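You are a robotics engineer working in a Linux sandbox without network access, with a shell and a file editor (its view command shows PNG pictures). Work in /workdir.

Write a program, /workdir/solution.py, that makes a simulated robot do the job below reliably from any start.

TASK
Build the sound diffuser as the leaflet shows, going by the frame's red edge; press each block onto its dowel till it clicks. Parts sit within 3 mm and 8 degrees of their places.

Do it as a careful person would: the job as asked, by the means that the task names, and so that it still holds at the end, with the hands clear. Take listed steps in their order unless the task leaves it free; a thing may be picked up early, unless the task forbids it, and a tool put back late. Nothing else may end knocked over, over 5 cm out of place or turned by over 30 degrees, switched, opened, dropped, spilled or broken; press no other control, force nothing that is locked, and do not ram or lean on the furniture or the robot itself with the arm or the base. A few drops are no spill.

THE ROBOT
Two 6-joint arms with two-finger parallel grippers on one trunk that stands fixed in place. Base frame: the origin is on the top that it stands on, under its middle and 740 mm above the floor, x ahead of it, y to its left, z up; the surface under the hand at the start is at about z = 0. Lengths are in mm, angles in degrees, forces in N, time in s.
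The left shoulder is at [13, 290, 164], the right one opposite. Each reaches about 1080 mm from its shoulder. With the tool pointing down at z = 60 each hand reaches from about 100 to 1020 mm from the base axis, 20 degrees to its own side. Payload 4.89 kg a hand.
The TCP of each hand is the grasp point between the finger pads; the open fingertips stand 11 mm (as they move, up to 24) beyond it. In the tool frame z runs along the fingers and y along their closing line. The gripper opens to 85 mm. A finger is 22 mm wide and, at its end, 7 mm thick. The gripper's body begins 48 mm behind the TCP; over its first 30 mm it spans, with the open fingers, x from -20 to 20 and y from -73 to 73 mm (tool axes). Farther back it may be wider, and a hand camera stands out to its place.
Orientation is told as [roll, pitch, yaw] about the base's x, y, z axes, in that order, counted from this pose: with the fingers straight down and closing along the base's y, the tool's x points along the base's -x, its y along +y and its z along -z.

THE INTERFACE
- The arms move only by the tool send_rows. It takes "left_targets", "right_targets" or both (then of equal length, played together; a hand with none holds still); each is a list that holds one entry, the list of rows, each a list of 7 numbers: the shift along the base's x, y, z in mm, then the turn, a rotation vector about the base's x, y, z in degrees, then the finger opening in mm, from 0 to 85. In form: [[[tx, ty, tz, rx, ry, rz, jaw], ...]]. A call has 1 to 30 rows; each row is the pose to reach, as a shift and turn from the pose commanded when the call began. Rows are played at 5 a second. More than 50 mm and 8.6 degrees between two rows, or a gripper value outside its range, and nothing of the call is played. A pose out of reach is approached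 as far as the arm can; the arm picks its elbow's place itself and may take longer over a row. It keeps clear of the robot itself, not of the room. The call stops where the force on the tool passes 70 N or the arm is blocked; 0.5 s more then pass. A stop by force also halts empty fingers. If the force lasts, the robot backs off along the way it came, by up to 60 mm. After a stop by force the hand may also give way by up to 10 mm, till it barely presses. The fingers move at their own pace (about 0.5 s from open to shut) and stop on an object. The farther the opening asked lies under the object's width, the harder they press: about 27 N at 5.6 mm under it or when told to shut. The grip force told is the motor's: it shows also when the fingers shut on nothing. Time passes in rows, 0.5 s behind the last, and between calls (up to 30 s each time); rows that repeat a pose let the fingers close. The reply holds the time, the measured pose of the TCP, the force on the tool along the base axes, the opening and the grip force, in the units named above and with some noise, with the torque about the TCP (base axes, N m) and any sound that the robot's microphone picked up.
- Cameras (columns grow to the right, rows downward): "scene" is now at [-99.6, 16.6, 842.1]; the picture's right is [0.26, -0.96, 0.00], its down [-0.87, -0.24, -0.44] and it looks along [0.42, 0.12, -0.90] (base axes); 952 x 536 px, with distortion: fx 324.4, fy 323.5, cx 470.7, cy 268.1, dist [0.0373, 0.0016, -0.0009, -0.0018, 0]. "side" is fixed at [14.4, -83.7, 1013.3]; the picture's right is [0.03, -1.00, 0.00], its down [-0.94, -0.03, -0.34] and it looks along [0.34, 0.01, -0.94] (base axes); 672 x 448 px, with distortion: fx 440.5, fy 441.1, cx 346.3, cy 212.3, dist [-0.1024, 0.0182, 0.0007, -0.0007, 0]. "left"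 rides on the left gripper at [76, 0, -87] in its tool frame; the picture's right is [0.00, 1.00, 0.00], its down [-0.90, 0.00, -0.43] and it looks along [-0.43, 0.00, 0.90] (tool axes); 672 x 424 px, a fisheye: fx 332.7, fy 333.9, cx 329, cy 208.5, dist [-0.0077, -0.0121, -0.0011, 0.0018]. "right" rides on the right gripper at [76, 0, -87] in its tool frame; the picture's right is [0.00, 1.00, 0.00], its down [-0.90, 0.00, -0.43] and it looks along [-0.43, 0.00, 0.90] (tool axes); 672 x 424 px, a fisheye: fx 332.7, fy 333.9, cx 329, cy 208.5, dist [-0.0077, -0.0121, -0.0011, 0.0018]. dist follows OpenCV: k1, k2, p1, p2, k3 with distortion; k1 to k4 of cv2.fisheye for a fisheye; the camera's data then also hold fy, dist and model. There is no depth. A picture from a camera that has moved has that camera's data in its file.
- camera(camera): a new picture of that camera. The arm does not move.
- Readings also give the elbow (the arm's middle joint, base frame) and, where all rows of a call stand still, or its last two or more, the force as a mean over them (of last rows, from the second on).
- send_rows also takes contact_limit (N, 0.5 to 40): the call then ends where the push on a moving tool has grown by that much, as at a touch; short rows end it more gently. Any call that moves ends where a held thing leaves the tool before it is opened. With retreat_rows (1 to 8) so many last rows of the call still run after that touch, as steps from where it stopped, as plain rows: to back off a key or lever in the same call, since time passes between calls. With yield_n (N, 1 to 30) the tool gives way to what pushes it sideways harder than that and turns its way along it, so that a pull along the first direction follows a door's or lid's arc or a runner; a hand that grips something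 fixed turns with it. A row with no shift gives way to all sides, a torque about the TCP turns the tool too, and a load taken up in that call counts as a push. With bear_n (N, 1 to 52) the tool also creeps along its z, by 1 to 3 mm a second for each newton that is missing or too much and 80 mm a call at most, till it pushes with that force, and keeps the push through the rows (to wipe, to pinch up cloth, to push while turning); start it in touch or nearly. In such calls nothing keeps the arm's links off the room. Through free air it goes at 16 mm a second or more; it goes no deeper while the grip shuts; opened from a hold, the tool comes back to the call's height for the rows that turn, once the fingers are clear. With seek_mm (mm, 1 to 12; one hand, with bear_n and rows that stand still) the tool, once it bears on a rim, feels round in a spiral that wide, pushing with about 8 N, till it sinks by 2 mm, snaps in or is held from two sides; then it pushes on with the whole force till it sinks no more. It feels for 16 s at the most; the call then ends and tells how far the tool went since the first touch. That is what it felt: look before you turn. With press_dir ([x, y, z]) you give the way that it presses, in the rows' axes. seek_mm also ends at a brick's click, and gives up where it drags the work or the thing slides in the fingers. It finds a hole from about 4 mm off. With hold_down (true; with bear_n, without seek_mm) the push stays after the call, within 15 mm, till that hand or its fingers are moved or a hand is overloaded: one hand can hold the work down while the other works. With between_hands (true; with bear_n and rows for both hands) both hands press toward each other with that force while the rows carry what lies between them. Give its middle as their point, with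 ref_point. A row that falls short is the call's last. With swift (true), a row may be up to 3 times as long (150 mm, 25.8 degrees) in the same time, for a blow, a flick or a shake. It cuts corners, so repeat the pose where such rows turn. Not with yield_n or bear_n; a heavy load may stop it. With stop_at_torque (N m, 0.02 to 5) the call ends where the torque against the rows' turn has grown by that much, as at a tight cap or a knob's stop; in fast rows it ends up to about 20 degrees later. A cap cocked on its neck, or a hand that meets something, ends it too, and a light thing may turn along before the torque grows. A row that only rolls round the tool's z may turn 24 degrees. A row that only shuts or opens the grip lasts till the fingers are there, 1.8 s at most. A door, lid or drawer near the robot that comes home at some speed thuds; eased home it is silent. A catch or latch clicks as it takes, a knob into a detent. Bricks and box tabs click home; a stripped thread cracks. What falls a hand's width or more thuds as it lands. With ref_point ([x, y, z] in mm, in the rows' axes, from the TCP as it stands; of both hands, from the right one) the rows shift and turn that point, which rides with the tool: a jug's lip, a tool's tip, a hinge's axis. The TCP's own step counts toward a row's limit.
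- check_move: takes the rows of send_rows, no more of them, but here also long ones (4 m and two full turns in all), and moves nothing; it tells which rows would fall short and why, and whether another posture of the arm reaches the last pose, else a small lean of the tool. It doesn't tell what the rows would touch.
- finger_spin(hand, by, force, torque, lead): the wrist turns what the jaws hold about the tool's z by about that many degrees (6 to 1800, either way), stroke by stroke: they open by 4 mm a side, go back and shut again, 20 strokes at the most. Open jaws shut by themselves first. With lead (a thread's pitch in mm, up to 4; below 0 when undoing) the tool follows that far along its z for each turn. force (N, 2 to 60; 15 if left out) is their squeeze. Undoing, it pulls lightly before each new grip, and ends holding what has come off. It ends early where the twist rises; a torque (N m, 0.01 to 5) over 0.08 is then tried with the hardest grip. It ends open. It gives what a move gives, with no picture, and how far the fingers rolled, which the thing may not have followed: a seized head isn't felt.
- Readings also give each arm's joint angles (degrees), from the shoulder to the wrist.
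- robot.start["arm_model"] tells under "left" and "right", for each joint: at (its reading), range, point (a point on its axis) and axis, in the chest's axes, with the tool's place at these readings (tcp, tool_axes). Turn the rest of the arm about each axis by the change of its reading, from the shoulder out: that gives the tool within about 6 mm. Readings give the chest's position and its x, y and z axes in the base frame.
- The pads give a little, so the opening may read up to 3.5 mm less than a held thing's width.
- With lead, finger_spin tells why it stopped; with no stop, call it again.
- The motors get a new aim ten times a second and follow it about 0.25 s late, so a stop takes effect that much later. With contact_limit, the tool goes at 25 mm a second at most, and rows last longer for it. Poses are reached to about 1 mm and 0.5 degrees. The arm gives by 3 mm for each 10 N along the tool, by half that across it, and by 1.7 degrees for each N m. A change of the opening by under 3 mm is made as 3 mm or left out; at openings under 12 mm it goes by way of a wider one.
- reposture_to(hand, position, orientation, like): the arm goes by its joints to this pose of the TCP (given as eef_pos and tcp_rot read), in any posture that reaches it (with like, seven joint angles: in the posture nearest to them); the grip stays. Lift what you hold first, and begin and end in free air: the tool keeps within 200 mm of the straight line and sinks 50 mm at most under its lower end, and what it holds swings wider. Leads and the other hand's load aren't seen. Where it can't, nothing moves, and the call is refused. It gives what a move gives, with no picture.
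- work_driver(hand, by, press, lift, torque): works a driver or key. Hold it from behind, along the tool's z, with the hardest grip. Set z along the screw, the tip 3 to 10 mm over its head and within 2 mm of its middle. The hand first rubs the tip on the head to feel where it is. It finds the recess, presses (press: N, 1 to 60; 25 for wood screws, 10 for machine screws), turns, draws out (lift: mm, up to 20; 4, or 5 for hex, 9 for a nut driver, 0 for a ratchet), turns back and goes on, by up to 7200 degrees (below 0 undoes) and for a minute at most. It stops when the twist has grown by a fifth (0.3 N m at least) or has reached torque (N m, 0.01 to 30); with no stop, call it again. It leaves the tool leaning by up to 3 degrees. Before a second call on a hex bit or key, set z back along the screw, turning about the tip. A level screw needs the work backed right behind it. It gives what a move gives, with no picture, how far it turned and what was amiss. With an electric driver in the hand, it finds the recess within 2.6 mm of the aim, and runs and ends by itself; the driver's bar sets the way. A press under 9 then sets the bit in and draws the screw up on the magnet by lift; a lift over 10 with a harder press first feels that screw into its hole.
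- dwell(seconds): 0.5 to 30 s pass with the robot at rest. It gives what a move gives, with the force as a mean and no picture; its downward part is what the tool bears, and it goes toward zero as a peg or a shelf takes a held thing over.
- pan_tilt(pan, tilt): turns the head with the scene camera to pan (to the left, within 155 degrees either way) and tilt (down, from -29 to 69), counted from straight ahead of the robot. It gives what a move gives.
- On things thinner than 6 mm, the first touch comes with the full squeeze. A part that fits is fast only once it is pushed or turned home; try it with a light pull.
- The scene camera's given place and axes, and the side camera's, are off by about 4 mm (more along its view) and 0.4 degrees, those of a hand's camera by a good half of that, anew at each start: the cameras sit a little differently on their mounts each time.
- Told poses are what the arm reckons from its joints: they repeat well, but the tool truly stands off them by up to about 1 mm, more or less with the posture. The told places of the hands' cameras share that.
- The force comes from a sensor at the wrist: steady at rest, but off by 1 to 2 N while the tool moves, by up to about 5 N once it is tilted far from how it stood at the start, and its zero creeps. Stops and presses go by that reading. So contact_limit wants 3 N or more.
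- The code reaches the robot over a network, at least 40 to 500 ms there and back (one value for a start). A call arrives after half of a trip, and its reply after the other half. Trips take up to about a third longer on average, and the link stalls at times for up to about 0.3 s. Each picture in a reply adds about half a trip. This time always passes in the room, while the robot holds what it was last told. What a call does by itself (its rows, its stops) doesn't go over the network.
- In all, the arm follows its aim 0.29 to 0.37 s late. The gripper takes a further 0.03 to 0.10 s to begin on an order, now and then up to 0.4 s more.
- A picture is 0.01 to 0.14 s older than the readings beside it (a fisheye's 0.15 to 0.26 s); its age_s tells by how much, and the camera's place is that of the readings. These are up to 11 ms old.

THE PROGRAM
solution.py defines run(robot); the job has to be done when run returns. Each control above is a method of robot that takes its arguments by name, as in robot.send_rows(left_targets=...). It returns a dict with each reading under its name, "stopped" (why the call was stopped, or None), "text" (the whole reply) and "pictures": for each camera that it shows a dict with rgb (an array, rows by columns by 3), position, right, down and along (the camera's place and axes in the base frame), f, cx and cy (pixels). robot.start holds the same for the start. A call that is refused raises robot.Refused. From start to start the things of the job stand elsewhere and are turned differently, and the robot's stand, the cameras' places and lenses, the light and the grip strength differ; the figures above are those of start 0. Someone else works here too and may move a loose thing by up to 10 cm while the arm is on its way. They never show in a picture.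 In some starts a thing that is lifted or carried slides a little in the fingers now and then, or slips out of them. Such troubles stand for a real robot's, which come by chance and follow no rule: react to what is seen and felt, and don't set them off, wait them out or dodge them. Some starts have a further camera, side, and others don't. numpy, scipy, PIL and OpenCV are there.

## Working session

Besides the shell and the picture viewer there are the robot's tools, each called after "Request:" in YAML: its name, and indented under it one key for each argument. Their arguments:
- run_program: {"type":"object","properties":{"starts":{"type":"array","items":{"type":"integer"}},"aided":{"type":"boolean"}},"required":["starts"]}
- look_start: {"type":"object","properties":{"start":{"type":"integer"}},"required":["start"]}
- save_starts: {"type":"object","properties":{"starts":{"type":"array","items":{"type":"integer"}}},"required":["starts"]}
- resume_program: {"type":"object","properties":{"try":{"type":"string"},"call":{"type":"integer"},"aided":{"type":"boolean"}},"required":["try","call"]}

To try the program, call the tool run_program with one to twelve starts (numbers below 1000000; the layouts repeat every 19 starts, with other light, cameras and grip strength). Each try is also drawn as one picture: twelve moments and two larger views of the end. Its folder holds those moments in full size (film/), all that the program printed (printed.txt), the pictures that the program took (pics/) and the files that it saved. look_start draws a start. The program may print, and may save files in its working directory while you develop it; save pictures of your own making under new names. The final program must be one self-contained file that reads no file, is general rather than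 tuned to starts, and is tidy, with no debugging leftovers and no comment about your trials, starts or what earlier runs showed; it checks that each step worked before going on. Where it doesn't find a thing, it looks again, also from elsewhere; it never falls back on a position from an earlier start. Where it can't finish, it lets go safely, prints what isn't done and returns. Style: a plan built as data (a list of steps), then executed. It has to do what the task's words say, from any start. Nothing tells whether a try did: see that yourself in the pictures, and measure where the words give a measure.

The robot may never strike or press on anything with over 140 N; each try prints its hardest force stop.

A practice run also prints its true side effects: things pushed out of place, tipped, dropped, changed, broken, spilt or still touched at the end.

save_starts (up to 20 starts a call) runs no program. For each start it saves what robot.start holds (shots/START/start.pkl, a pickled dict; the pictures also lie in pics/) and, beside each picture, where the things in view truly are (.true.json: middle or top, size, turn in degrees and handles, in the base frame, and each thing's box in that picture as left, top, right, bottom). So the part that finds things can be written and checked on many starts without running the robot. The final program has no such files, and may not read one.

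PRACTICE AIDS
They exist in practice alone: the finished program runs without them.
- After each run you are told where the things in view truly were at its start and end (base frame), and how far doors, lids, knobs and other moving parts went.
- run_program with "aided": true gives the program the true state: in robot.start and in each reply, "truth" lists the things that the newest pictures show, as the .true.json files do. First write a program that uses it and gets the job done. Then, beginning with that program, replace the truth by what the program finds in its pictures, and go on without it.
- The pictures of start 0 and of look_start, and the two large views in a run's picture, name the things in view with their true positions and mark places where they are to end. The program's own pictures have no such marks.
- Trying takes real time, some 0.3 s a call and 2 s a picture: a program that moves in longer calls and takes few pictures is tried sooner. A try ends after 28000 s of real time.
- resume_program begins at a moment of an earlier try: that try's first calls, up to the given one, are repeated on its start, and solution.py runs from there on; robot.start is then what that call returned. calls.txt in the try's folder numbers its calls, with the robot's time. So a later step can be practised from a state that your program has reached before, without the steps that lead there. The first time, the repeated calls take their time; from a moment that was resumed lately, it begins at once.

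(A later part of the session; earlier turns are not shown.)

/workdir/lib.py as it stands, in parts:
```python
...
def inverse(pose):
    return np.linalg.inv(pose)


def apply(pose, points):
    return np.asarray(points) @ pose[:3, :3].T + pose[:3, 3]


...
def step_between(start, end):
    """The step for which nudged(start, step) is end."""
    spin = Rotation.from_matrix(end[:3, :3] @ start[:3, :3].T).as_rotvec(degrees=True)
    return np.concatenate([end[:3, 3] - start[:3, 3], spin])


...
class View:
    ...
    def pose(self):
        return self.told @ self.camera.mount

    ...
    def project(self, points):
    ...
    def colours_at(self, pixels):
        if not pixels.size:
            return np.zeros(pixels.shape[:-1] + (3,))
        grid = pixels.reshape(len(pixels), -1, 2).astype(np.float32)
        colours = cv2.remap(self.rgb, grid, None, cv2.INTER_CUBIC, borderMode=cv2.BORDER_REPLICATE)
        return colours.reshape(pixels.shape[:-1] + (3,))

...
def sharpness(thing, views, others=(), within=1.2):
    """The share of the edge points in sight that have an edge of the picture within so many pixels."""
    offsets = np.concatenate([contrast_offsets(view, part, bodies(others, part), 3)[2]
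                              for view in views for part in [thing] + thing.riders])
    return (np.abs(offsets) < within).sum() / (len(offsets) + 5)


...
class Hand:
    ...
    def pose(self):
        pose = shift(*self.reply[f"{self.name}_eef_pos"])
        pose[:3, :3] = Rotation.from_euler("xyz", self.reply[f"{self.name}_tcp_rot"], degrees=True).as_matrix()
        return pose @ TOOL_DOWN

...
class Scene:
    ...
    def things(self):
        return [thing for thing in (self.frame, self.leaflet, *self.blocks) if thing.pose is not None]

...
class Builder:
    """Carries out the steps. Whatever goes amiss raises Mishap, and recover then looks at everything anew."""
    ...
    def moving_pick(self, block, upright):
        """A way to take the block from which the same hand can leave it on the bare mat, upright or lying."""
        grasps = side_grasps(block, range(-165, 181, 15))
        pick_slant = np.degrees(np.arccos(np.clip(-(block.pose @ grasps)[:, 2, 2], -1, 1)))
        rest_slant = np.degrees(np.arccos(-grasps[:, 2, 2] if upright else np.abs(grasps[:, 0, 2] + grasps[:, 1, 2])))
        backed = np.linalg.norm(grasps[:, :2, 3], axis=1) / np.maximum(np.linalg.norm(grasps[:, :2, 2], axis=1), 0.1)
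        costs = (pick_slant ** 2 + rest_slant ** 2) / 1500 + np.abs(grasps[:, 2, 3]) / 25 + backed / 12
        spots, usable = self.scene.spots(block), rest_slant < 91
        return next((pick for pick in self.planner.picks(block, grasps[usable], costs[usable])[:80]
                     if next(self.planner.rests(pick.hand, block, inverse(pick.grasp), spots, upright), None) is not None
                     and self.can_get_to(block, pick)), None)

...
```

```bash
cd /workdir && sed -i 's/rest_slant = np.degrees(np.arccos(-grasps\[:, 2, 2\] if upright else np.abs(grasps\[:, 0, 2\] + grasps\[:, 1, 2\])))/lean = -grasps[:, 2, 2] if upright else np.hypot(grasps[:, 0, 2], grasps[:, 1, 2])\n        rest_slant = np.degrees(np.arccos(np.clip(lean, -1, 1)))/' src/p7_work.py && cat > dev_tail.py <<'E'


# ======== development logging
import time as _time
np.set_printoptions(precision=2,suppress=True,linewidth=200)
_LOG=open('log.txt','w'); _N=[0]; _T=[0.]
def _log(*a):
    print('%d t%.0f'%(_N[0],_T[0]),*a,file=_LOG,flush=True)
class _Proxy:
    def __init__(s,r): s._r=r; s.start=r.start; s.Refused=r.Refused
    def __getattr__(s,n):
        f=getattr(s._r,n)
        def g(**k):
            _N[0]+=1; r=f(**k); _T[0]=r.get('time_s',_T[0])
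            if n=='send_rows':
                h='left' if 'left_targets' in k else 'right'
                o={a:b for a,b in k.items() if 'targets' not in a}
                _log('   rows',h[0],len(k[h+'_targets'][0]),o or '',r[h+'_eef_pos'],r[h+'_tcp_rot'],'F',r[h+'_contact_force'],'M',r[h+'_moment'],'gap',r[h+'_finger_gap'],(r['stopped'] or '')[:90],[l for l in r['text'].splitlines() if l.startswith('heard')] or '')
            return r
        return g
def _wrap(cls,name,after=None):
    f=getattr(cls,name)
    def g(self,*a,**k):
        _log(name,*[getattr(x,'name',x if isinstance(x,(tuple,bool,str)) and not isinstance(x,Pick) else '') for x in a]); t=_time.process_time()
        try: r=f(self,*a,**k)
        except Mishap as m:
            _log('!!',name,m); raise
        if after: after(self,r,*a)
        return r
    setattr(cls,name,g)
def _sv(self,r):
    for t in self.scene.things(): _log('    ',t.name,t.pose[:3,3],t.pose[:3,2])
def _lk(self,v,hand):
    if hand.held: _log('     inhand',hand.in_hand[:3,3],hand.in_hand[:3,2],hand.in_hand[:3,0],'lens',step_between(hand.lens,inverse(hand.pose)@v.told))
for _n in('inspect','take','set_down','mount','lower','press_home','recover','advance','move_aside'): _wrap(Builder,_n)
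_wrap(Builder,'survey',_sv); _wrap(Builder,'look',_lk)
_rf=Builder.refit
def _refit(self,t,v,slack):
    p=t.pose
    try: _rf(self,t,v,slack)
    finally: _log('     refit',t.name,step_between(p,t.pose),'sharp %.2f'%sharpness(t,[v],self.scene.things(),2.0))
Builder.refit=_refit
_hc=hole_contrast
def hole_contrast(b,e,v,o):
    r=_hc(b,e,v,o)
    if r is not None:
        _log('     hole',b.name,e,'%.2f'%r)
        g=np.arange(-24,24,.6); U,V=np.meshgrid(g,g)
        cv2.imwrite('hole_%d_%s_%.2f.png'%(_N[0],b.colour,r),v.colours_at(v.project(apply(b.pose,np.stack([U,V,0*U+e*b.height/2],-1)))).clip(0,255)[:,:,::-1].astype(np.uint8))
    return r
_mi=measure_in_hand
def measure_in_hand(b,v,t):
    r=_mi(b,v,t); _log('     inhand sharp %.2f'%r); return r
_run=run
def run(robot):
    _run(_Proxy(robot)); _log('end cpu %.0f'%_time.process_time())
E
cat > mk.sh <<'E'
cd /workdir; cat src/p[0-9]_*.py > lib.py; cat lib.py dev_tail.py > solution.py
E
sh mk.sh
```

```text
(no output)
```

Request:
run_program:
  starts: [0]

```text
start 0: the program crashed; ended at 691 s after 341 calls; force stops 0; side effects: none; picture: runs/008_start0/film.png
truly, at the start (base frame, mm): diffuser frame middle [325.0, 40.0, 18.0], turned -98.0 degrees; cream diffuser block middle [234.0, 213.0, 28.0], turned -99.0 degrees; cream diffuser block middle [242.0, -132.0, 28.0], turned -95.0 degrees; orange diffuser block middle [233.0, 311.0, 31.0], turned 4.0 degrees; orange diffuser block middle [394.0, -143.0, 31.0], turned 33.0 degrees; teal diffuser block middle [327.0, 212.0, 56.0], turned -87.0 degrees; teal diffuser block middle [319.0, -198.0, 31.0], turned -100.0 degrees; brown diffuser block middle [370.0, 294.0, 31.0], turned 120.0 degrees; brown diffuser block middle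 [400.0, -218.0, 70.0], turned -94.0 degrees; diffuser leaflet middle [580.0, 55.0, 133.0], turned -89.0 degrees; second block board middle [330.0, -175.0, 4.0], turned -90.0 degrees
truly, at the end (base frame, mm): diffuser frame middle [324.0, 40.0, 18.0], turned -98.0 degrees; cream diffuser block middle [370.0, 33.0, 35.0], turned -98.0 degrees; cream diffuser block middle [567.0, -267.0, 20.0], turned 10.0 degrees; orange diffuser block middle [233.0, 311.0, 31.0], turned 16.0 degrees; orange diffuser block middle [394.0, -143.0, 31.0], turned 31.0 degrees; teal diffuser block middle [327.0, 212.0, 56.0], turned -87.0 degrees; teal diffuser block middle [319.0, -198.0, 31.0], turned -98.0 degrees; brown diffuser block middle [370.0, 294.0, 31.0], turned 141.0 degrees; brown diffuser block middle [400.0, -218.0, 70.0], turned -94.0 degrees; diffuser leaflet middle [580.0, 55.0, 133.0], turned -89.0 degrees; first block board middle [323.0, 255.0, 4.0], turned -91.0 degrees; second block board middle [330.0, -175.0, 4.0], turned -90.0 degrees
cream at (-1, 1): the cream block does not go onto its dowel
cream at (-1, 1): the right hand has no clear way back
cream at (-1, 1): the right hand has no clear way back
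cream at (-1, 1): the right hand has no clear way back
cream at (-1, 1): the right hand has no clear way back
cream at (-1, 1): the right hand has no clear way back
cream at (-1, 1): the right hand has no clear way back
cream at (-1, 1): the right hand has no clear way back
cream at (-1, 1): the right hand has no clear way back
cream at (-1, 1): the right hand has no clear way back
cream at (-1, 1): the right hand has no clear way back
cream at (-1, 1): the right hand has no clear way back
cream at (-1, 1): the right hand has no clear way back
cream at (-1, 1): the right hand has no clear way back
cream at (-1, 1): the right hand has no clear way back
Traceback (most recent call last):
  File "solution.py", line 1552, in run
    _run(_Proxy(robot)); _log('end cpu %.0f'%_time.process_time())
    ~~~~^^^^^^^^^^^^^^^
  File "solution.py", line 1495, in run
    builder.park(hand)
    ~~~~~~~~~~~~^^^^^^
  File "solution.py", line 1226, in park
    raise Mishap(f"the {hand.name} hand has no clear way back")
<run_path>.Mishap: the right hand has no clear way back
```

```bash
cd /workdir && ls runs/008_start0 && cat runs/008_start0/log.txt | cut -c1-220 | head -150; cat dev_tail.py
```

```text
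calls.txt
film
film.png
hole_32_cream_0.23.png
hole_34_cream_0.10.png
hole_58_cream_0.23.png
hole_60_cream_0.34.png
log.txt
pics
printed.txt
solution.py
0 t0 recover
1 t2    rows r 8  [470.5, -439.2, 400.3] [0.0, 0.0, 0.0] F [0.3, -0.2, -0.7] M [0.04, 0.04, 0.0] gap 85.1  
2 t5    rows l 7  [635.5, 70.8, 400.1] [0.0, -0.1, 0.1] F [-0.8, -0.1, -0.4] M [0.01, -0.12, 0.0] gap 85.1  
2 t5 survey
3 t10    rows r 18  [0.1, -192.9, 615.9] [-0.1, -0.1, 70.0] F [1.2, 0.4, -0.5] M [-0.05, 0.18, -0.02] gap 85.1  
4 t14    rows l 16  [299.6, 284.7, 300.3] [-0.1, 0.3, 90.0] F [0.0, 0.1, 0.9] M [-0.01, 0.0, 0.01] gap 85.1  
6 t18    rows l 16  [279.8, 285.0, 329.6] [0.3, -0.1, 0.2] F [-0.7, 0.4, -0.4] M [-0.05, -0.12, 0.01] gap 85.1  
8 t23    rows l 16  [299.4, 285.1, 300.1] [0.0, 0.3, -89.8] F [-0.6, 0.7, 0.5] M [-0.1, -0.08, 0.01] gap 85.1  
10 t26    rows l 10  [300.2, 49.9, 250.0] [0.0, 0.2, -89.8] F [-1.0, 0.4, 0.1] M [-0.05, -0.14, 0.02] gap 85.1  
12 t31    rows l 18  [299.9, 50.2, 300.2] [-0.1, -0.1, 0.1] F [-0.6, -0.1, 0.2] M [0.02, -0.09, 0.01] gap 85.1  
14 t36    rows l 18  [299.9, 50.0, 250.3] [-0.2, 0.0, 90.0] F [-0.1, -0.7, 0.1] M [0.1, -0.03, 0.02] gap 85.1  
16 t43    rows l 25  [18.7, 168.0, 602.1] [0.3, 0.1, -58.0] F [0.0, 0.1, 0.4] M [0.0, -0.01, 0.01] gap 85.1  
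17 t44    rows l 4  [-0.2, 193.3, 616.2] [0.2, -0.1, -70.0] F [-0.4, 0.2, -0.4] M [-0.01, -0.08, 0.0] gap 85.1  
18 t50    rows r 22  [286.3, -171.1, 333.4] [-0.1, 0.1, -79.0] F [0.0, 0.2, 0.2] M [-0.02, -0.01, 0.0] gap 85.1  
19 t52    rows r 4  [300.0, -184.6, 300.3] [-0.1, 0.2, -90.0] F [0.6, 0.1, 0.6] M [-0.02, 0.08, 0.0] gap 85.1  
21 t56    rows r 16  [279.9, -185.3, 330.3] [0.2, 0.0, 0.1] F [1.0, 0.4, -0.5] M [-0.04, 0.13, 0.0] gap 85.1  
23 t61    rows r 16  [300.1, -184.9, 299.8] [0.3, -0.1, 90.2] F [0.6, 0.0, 0.4] M [0.01, 0.08, 0.0] gap 85.1  
25 t64    rows r 10  [300.2, 49.9, 249.9] [0.3, -0.1, 90.1] F [0.6, 0.6, -0.1] M [-0.07, 0.09, 0.01] gap 85.1  
27 t69    rows r 18  [300.2, 50.0, 300.3] [0.0, 0.0, 0.0] F [0.3, 0.7, 0.2] M [-0.09, 0.04, 0.02] gap 85.1  
29 t74    rows r 18  [299.4, 49.8, 250.1] [-0.1, 0.1, -90.0] F [0.3, 0.2, -0.1] M [-0.03, 0.03, 0.01] gap 85.1  
30 t74      frame [324.7   40.1    0.01] [ 0. -0.  1.]
30 t74      leaflet [486.22  54.     0.03] [0. 0. 1.]
30 t74      cream block [233.88 213.09  28.87] [ 0.   -0.02  1.  ]
30 t74      cream block [ 241.91 -130.89   29.02] [-0.    0.01  1.  ]
30 t74      orange block [233.15 310.84  31.11] [-0.99 -0.15  0.01]
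30 t74      orange block [ 393.43 -142.12   31.15] [0.74 0.67 0.  ]
30 t74      teal block [326.73 211.9   56.67] [-0.   -0.01  1.  ]
30 t74      teal block [ 319.18 -196.97   30.45] [0.34 0.94 0.01]
30 t74      brown block [369.93 293.95  30.29] [ 0.83 -0.56  0.  ]
30 t74      brown block [ 399.71 -216.82   69.85] [-0.  0.  1.]
30 t74 advance Step(colour='cream', place=(1, 0))
30 t74 take cream block 
31 t86    rows r 15  [234.4, 212.1, 121.4] [0.9, 0.3, -8.7] F [0.9, 0.0, 0.5] M [0.01, 0.11, 0.01] gap 75.9  
31 t86 look right
32 t86      refit cream block [ 0.33  1.69 -1.36 -0.86 -0.45 -0.2 ] sharp 0.92
32 t86      hole cream block 1 0.23
32 t86 advance Step(colour='cream', place=(1, 0))
32 t86 take cream block 
33 t88    rows r 4  [233.4, 214.8, 120.6] [0.2, -0.1, -8.7] F [0.5, -1.1, 0.3] M [0.16, 0.07, -0.01] gap 75.9  
33 t88 look right
34 t88      refit cream block [ 0.24 -0.25 -0.32 -0.2   0.07  0.07] sharp 0.92
34 t88      hole cream block 1 0.10
35 t90    rows r 4  [233.8, 214.7, 119.5] [-0.3, -0.3, -8.7] F [0.5, 0.6, 0.5] M [-0.06, 0.05, 0.0] gap 75.9  
36 t94    rows r 15 {'contact_limit': 6.0} [234.1, 214.8, 49.6] [-0.3, -0.3, -8.7] F [0.4, -0.2, 0.5] M [0.04, 0.06, 0.0] gap 75.9  
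37 t96    rows r 2  [234.0, 215.0, 50.9] [-0.3, -0.3, -8.7] F [0.8, -0.2, 2.8] M [0.04, 0.09, 0.0] gap 44.9  
38 t98    rows r 6  [234.0, 214.8, 85.6] [-0.3, -0.3, -8.7] F [-0.5, -0.5, -0.9] M [0.07, -0.08, 0.0] gap 44.9  
38 t98 look right
39 t98      inhand sharp 0.91
39 t98      inhand [-0.71  1.74 24.17] [-0. -0. -1.] [ 0. -1.  0.] lens [-0.1   0.04  0.19 -0.01  0.    0.06]
39 t98 mount right (1, 0)
40 t102    rows r 15  [369.4, 31.9, 100.9] [0.0, -0.1, -8.2] F [0.2, -0.5, 0.2] M [0.09, 0.02, 0.01] gap 44.9  
40 t102 look right
41 t102      inhand sharp 0.89
41 t102      inhand [-0.84  1.84 24.3 ] [-0. -0. -1.] [ 0. -1.  0.] lens [ 0.04  0.16 -0.03  0.03  0.02  0.07]
41 t102      refit frame [ 0.12  1.2  -0.86 -0.   -0.   -0.02] sharp 0.95
41 t102 lower right  (0, 0)
42 t104    rows r 4 {'contact_limit': 6.0} [369.1, 33.1, 82.3] [0.0, -0.1, -8.2] F [0.7, 0.0, -0.9] M [0.0, 0.09, 0.0] gap 44.9  
43 t106    rows r 2  [369.2, 33.1, 82.4] [0.0, -0.1, -8.2] F [0.3, 0.1, -0.9] M [-0.02, 0.05, 0.0] gap 44.9  
44 t107    rows r 2  [369.2, 33.1, 82.4] [0.0, -0.1, -8.2] F [0.2, -0.1, -1.0] M [0.02, 0.03, 0.01] gap 44.9  
45 t108    rows r 2  [369.4, 32.4, 82.9] [0.0, -0.1, -8.2] F [0.8, -0.4, -1.0] M [0.07, 0.12, 0.0] gap 44.9  
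46 t110    rows r 2  [369.4, 32.4, 82.9] [0.0, -0.1, -8.2] F [0.6, -0.4, -0.9] M [0.06, 0.08, 0.0] gap 44.9  
47 t112    rows r 7 {'contact_limit': 5.0} [369.7, 32.6, 74.8] [0.0, -0.3, -8.3] F [1.3, -0.4, 3.1] M [0.03, -0.11, 0.01] gap 44.9  
48 t115    rows r 8 {'contact_limit': 8.0} [369.3, 33.2, 59.2] [-0.2, 0.1, -8.3] F [1.3, -0.1, 1.9] M [0.07, 0.11, 0.01] gap 44.9 stopped in row 8 (right hand): the force on the tool changed by as much as was asked; the 
49 t116    rows r 2  [369.2, 33.1, 59.2] [-0.2, 0.1, -8.3] F [0.9, -0.3, 0.3] M [0.05, 0.13, 0.0] gap 58.0  
50 t118    rows r 5  [369.0, 33.3, 100.2] [-0.2, 0.1, -8.3] F [0.3, -0.4, -1.2] M [0.06, 0.03, 0.0] gap 58.0  
50 t118 press_home right cream block
51 t120    rows r 2  [369.0, 33.3, 100.0] [-0.2, 0.1, -8.3] F [0.1, -0.5, -0.9] M [0.08, 0.01, -0.01] gap 0.0  
52 t122    rows r 4  [369.7, 34.5, 88.0] [-0.2, 0.1, -8.3] F [0.1, -0.7, 0.7] M [0.1, 0.0, 0.01] gap 0.0  
53 t124    rows r 8 {'contact_limit': 8.0} [370.2, 34.9, 80.1] [-0.2, 0.1, -8.3] F [0.3, -0.7, 2.0] M [0.04, 0.01, 0.0] gap 0.0 stopped in row 7 (right hand): the force on the tool changed by as much as was asked; the  
54 t126    rows r 8 {'bear_n': 25.0} [370.3, 34.7, 79.0] [-0.2, 0.1, -8.2] F [-4.6, -5.7, 25.9] M [-0.08, 0.2, 0.0] gap 0.0  ['heard: snap']
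55 t128    rows r 6  [370.0, 34.3, 128.8] [0.1, -0.4, -8.2] F [-0.1, -0.1, -0.3] M [0.03, -0.02, -0.02] gap 85.1  
56 t130    rows r 4  [370.1, 34.3, 137.7] [-0.2, 0.1, -8.7] F [0.2, -0.1, -0.3] M [0.03, 0.03, -0.01] gap 85.1  
56 t130 advance Step(colour='cream', place=(-1, 1))
56 t130 take cream block 
57 t133    rows r 8  [241.9, -129.8, 121.6] [-0.7, 0.0, -5.2] F [0.8, -0.4, -0.7] M [0.06, 0.12, 0.0] gap 76.4  
57 t133 look right
58 t133      refit cream block [ 0.54  0.61 -1.92  0.53  0.27 -0.12] sharp 0.92
58 t133      hole cream block 1 0.23
58 t133 advance Step(colour='cream', place=(-1, 1))
58 t133 take cream block 
59 t135    rows r 4  [243.1, -130.1, 119.9] [-0.2, 0.2, -5.2] F [-0.5, -0.2, 0.8] M [0.03, -0.08, 0.0] gap 76.4  
59 t135 look right
60 t135      refit cream block [ 0.13 -0.18  0.19 -0.02 -0.53  0.05] sharp 0.92
60 t135      hole cream block 1 0.34
61 t138    rows r 4  [242.6, -130.3, 119.9] [-0.2, 0.2, -5.2] F [0.0, -0.1, 0.7] M [0.02, -0.01, 0.0] gap 76.4  
62 t141    rows r 14 {'contact_limit': 6.0} [242.5, -130.1, 49.8] [-0.1, -0.2, -5.2] F [0.2, 0.0, 0.3] M [0.0, 0.04, 0.0] gap 76.4  
63 t143    rows r 2  [242.6, -130.2, 50.0] [-0.1, -0.2, -5.2] F [0.5, 0.6, 0.8] M [-0.07, 0.14, 0.0] gap 44.9  
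64 t145    rows r 6  [242.8, -130.1, 85.1] [-0.1, -0.2, -5.2] F [0.1, 0.1, -0.6] M [0.0, 0.02, 0.0] gap 44.9  
64 t145 look right
65 t145      inhand sharp 0.91
65 t145      inhand [-0.02  1.54 23.23] [-0.  0. -1.] [ 1. -0. -0.] lens [ 0.33 -0.18  0.23 -0.   -0.03  0.02]
65 t145 mount right (-1, 1)
66 t151    rows r 22  [288.6, 58.1, 119.7] [0.1, 0.0, 144.7] F [0.0, -0.3, -0.6] M [0.05, -0.01, -0.01] gap 44.9  
67 t153    rows r 6  [286.7, 95.5, 119.1] [0.0, -0.1, 171.1] F [0.0, -0.6, 0.2] M [0.09, 0.0, 0.0] gap 44.9  
67 t153 look right
68 t153      inhand sharp 0.82
68 t153      inhand [-1.16 -0.51 22.97] [-0.  0. -1.] [ 1. -0. -0.] lens [-0.51 -2.4   0.07 -0.05 -0.11  0.04]
68 t153      refit frame [-1.8  -0.59 -0.17  0.01  0.   -0.13] sharp 0.94
68 t153 lower right  (0, 0)
69 t156    rows r 8 {'contact_limit': 6.0} [285.6, 92.2, 80.9] [0.0, -0.1, 171.1] F [0.0, -0.1, -0.1] M [0.02, -0.01, 0.01] gap 44.9  
70 t158    rows r 2  [285.6, 92.1, 80.9] [0.0, -0.1, 171.1] F [0.1, -0.2, 0.0] M [0.03, 0.01, 0.01] gap 44.9  
71 t159    rows r 2  [285.6, 92.1, 80.9] [0.0, -0.1, 171.1] F [0.0, -0.2, 0.0] M [0.04, 0.01, 0.01] gap 44.9  
72 t160    rows r 2  [285.6, 92.1, 80.9] [0.0, -0.1, 171.1] F [-0.1, -0.1, 0.3] M [0.04, -0.02, 0.01] gap 44.9  
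73 t162    rows r 2  [285.5, 92.9, 80.9] [0.0, -0.1, 171.6] F [0.0, -0.3, 0.3] M [0.04, 0.0, 0.0] gap 44.9  
74 t164    rows r 7 {'contact_limit': 5.0} [285.1, 93.3, 74.1] [0.0, -0.2, 171.6] F [-0.4, -0.8, 1.1] M [0.11, -0.02, 0.0] gap 44.9 stopped in row 7 (right hand): the force on the tool changed by as much as was asked; th
75 t166    rows r 5  [285.1, 93.1, 80.8] [0.0, -0.1, 171.6] F [0.4, -0.4, -0.7] M [0.07, 0.06, -0.01] gap 44.9  
75 t166 look right
76 t166      inhand sharp 0.86
76 t166      inhand [-1.2  -0.66 23.06] [-0.  0. -1.] [ 1. -0. -0.] lens [-0.52 -2.55  0.07 -0.04 -0.12  0.03]
76 t166      refit frame [-0.    0.01  0.07  0.01  0.01 -0.07] sharp 0.95
76 t166 lower right  (0, 0)
77 t168    rows r 1 {'contact_limit': 6.0} [285.7, 91.5, 81.3] [0.0, -0.1, 171.1] F [0.3, -0.4, -0.6] M [0.08, 0.04, -0.01] gap 44.9  
78 t169    rows r 2  [285.4, 92.5, 81.0] [0.2, -0.6, 171.1] F [0.4, 0.2, -0.6] M [-0.02, 0.07, -0.01] gap 44.9  
79 t170    rows r 2  [286.3, 92.7, 81.0] [0.0, -0.1, 171.1] F [0.1, -0.1, -0.8] M [0.03, 0.02, -0.01] gap 44.9  
80 t172    rows r 2  [285.5, 91.5, 80.7] [0.0, -0.1, 171.1] F [0.1, -0.5, -0.2] M [0.07, 0.02, 0.0] gap 44.9  
81 t173    rows r 2  [285.3, 92.3, 81.6] [0.2, -0.6, 171.1] F [0.7, 0.0, 0.4] M [0.0, 0.1, 0.0] gap 44.9  
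82 t175    rows r 7 {'contact_limit': 5.0} [285.3, 93.0, 73.9] [0.2, -0.7, 171.1] F [-1.1, 0.4, 3.2] M [0.0, 0.03, 0.01] gap 44.9  
83 t177    rows r 8 {'contact_limit': 8.0} [285.0, 92.6, 72.9] [0.3, -0.6, 171.1] F [-0.4, -0.4, 0.2] M [0.08, -0.01, 0.01] gap 44.9 stopped in row 3 (right hand): the force on the tool changed by as much as was asked; t
84 t178    rows r 5  [286.1, 93.0, 80.4] [0.2, -0.6, 171.1] F [0.3, 0.1, -0.8] M [-0.01, 0.03, -0.01] gap 44.9  
84 t178 look right
85 t178      inhand sharp 0.82
85 t178      inhand [-1.26 -0.51 22.89] [-0. -0. -1.] [ 1. -0. -0.] lens [-0.68 -2.29 -0.1  -0.05 -0.07  0.05]
85 t178      refit frame [ 0.12 -0.23  0.1   0.01  0.    0.02] sharp 0.95
85 t178 lower right  (0.9, 0)
86 t180    rows r 1 {'contact_limit': 6.0} [287.0, 92.1, 82.2] [0.0, -0.1, 171.1] F [-0.4, -0.1, 0.1] M [0.04, -0.07, -0.01] gap 44.9  
87 t182    rows r 2  [287.1, 92.1, 81.3] [0.0, -0.1, 171.1] F [0.0, -0.3, 0.1] M [0.05, -0.01, 0.0] gap 44.9  
88 t183    rows r 2  [286.3, 91.7, 81.1] [-0.4, -0.3, 171.1] F [-0.2, -0.1, -0.3] M [0.02, -0.03, -0.01] gap 44.9  
89 t184    rows r 2  [286.8, 92.0, 80.9] [-0.1, -0.2, 171.5] F [0.0, -0.1, -0.9] M [0.02, -0.01, 0.0] gap 44.9  
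90 t186    rows r 7 {'contact_limit': 5.0} [286.1, 92.4, 74.8] [-0.2, -0.3, 171.4] F [-0.9, 0.5, 0.5] M [0.0, 0.03, 0.0] gap 44.9 stopped in row 7 (right hand): the force on the tool changed by as much as was asked; the 
91 t188    rows r 5  [286.5, 91.7, 82.1] [-0.1, -0.2, 171.4] F [0.2, 0.1, -0.7] M [-0.02, 0.02, -0.01] gap 44.9  
91 t188 look right
92 t188      inhand sharp 0.86
92 t188      inhand [-1.11 -0.72 22.92] [-0. -0. -1.] [ 1. -0. -0.] lens [-0.49 -2.38  0.04  0.04 -0.11 -0.01]
92 t188      refit frame [ 0.03  0.05 -0.16  0.01  0.    0.04] sharp 0.94
92 t188 lower right  (0, 0.9)
93 t190    rows r 1 {'contact_limit': 6.0} [286.5, 91.7, 82.1] [-0.1, -0.2, 171.4] F [0.0, 0.7, -0.7] M [-0.1, -0.01, -0.01] gap 44.9  
94 t191    rows r 2  [286.0, 93.4, 80.2] [-0.2, -0.2, 171.4] F [0.2, -0.4, -0.4] M [0.09, 0.02, -0.01] gap 44.9  
95 t193    rows r 2  [285.0, 93.0, 81.1] [-0.1, -0.2, 171.4] F [0.5, 0.0, -1.3] M [0.0, 0.06, 0.0] gap 44.9  
96 t194    rows r 2  [286.4, 92.3, 80.9] [-0.2, -0.2, 170.9] F [0.1, -0.5, -0.7] M [0.08, 0.02, 0.0] gap 44.9  
97 t195    rows r 2  [285.0, 93.0, 80.8] [-0.2, -0.2, 170.9] F [0.2, -0.2, -0.6] M [0.04, 0.03, 0.0] gap 44.9  
98 t198    rows r 7 {'contact_limit': 5.0} [285.0, 92.8, 73.9] [0.0, -0.2, 171.0] F [0.5, -0.5, -0.6] M [-0.03, 0.06, 0.0] gap 44.9 stopped in row 7 (right hand): the force on the tool changed by as much as was asked; th
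99 t200    rows r 5  [285.1, 92.9, 80.6] [0.0, -0.2, 171.0] F [-0.1, 0.1, -0.3] M [0.0, -0.01, -0.01] gap 44.9  
99 t200 look right
100 t200      inhand sharp 0.88
100 t200      inhand [-1.45 -0.85 23.08] [-0. -0. -1.] [ 1. -0. -0.] lens [-0.68 -2.63  0.14  0.03 -0.15  0.01]
100 t200      refit frame [-0.08  0.28  0.04  0.01  0.01 -0.05] sharp 0.96
100 t200 lower right  (-0.9, 0)
101 t202    rows r 1 {'contact_limit': 6.0} [285.2, 92.1, 81.5] [0.0, -0.3, 171.5] F [-0.2, 0.3, -1.0] M [-0.03, -0.03, 0.0] gap 44.9  
102 t204    rows r 7 {'contact_limit': 5.0} [285.1, 92.3, 73.6] [0.0, -0.2, 171.5] F [-0.7, 0.2, -0.4] M [-0.01, -0.11, -0.02] gap 44.9 stopped in row 7 (right hand): the force on the tool changed by as much as was asked
103 t206    rows r 5  [284.9, 92.5, 81.1] [0.0, -0.3, 171.5] F [0.6, -0.2, -0.4] M [0.04, 0.09, -0.02] gap 44.9  


# ======== development logging
import time as _time
np.set_printoptions(precision=2,suppress=True,linewidth=200)
_LOG=open('log.txt','w'); _N=[0]; _T=[0.]
def _log(*a):
    print('%d t%.0f'%(_N[0],_T[0]),*a,file=_LOG,flush=True)
class _Proxy:
    def __init__(s,r): s._r=r; s.start=r.start; s.Refused=r.Refused
    def __getattr__(s,n):
        f=getattr(s._r,n)
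        def g(**k):
            _N[0]+=1; r=f(**k); _T[0]=r.get('time_s',_T[0])
            if n=='send_rows':
                h='left' if 'left_targets' in k else 'right'
                o={a:b for a,b in k.items() if 'targets' not in a}
                _log('   rows',h[0],len(k[h+'_targets'][0]),o or '',r[h+'_eef_pos'],r[h+'_tcp_rot'],'F',r[h+'_contact_force'],'M',r[h+'_moment'],'gap',r[h+'_finger_gap'],(r['stopped'] or '')[:90],[l for l in r['text'].splitlines() if l.startswith('heard')] or '')
            return r
        return g
def _wrap(cls,name,after=None):
    f=getattr(cls,name)
    def g(self,*a,**k):
        _log(name,*[getattr(x,'name',x if isinstance(x,(tuple,bool,str)) and not isinstance(x,Pick) else '') for x in a]); t=_time.process_time()
        try: r=f(self,*a,**k)
        except Mishap as m:
            _log('!!',name,m); raise
        if after: after(self,r,*a)
        return r
    setattr(cls,name,g)
def _sv(self,r):
    for t in self.scene.things(): _log('    ',t.name,t.pose[:3,3],t.pose[:3,2])
def _lk(self,v,hand):
    if hand.held: _log('     inhand',hand.in_hand[:3,3],hand.in_hand[:3,2],hand.in_hand[:3,0],'lens',step_between(hand.lens,inverse(hand.pose)@v.told))
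for _n in('inspect','take','set_down','mount','lower','press_home','recover','advance','move_aside'): _wrap(Builder,_n)
_wrap(Builder,'survey',_sv); _wrap(Builder,'look',_lk)
_rf=Builder.refit
def _refit(self,t,v,slack):
    p=t.pose
    try: _rf(self,t,v,slack)
    finally: _log('     refit',t.name,step_between(p,t.pose),'sharp %.2f'%sharpness(t,[v],self.scene.things(),2.0))
Builder.refit=_refit
_hc=hole_contrast
def hole_contrast(b,e,v,o):
    r=_hc(b,e,v,o)
    if r is not None:
        _log('     hole',b.name,e,'%.2f'%r)
        g=np.arange(-24,24,.6); U,V=np.meshgrid(g,g)
        cv2.imwrite('hole_%d_%s_%.2f.png'%(_N[0],b.colour,r),v.colours_at(v.project(apply(b.pose,np.stack([U,V,0*U+e*b.height/2],-1)))).clip(0,255)[:,:,::-1].astype(np.uint8))
    return r
_mi=measure_in_hand
def measure_in_hand(b,v,t):
    r=_mi(b,v,t); _log('     inhand sharp %.2f'%r); return r
_run=run
def run(robot):
    _run(_Proxy(robot)); _log('end cpu %.0f'%_time.process_time())
```

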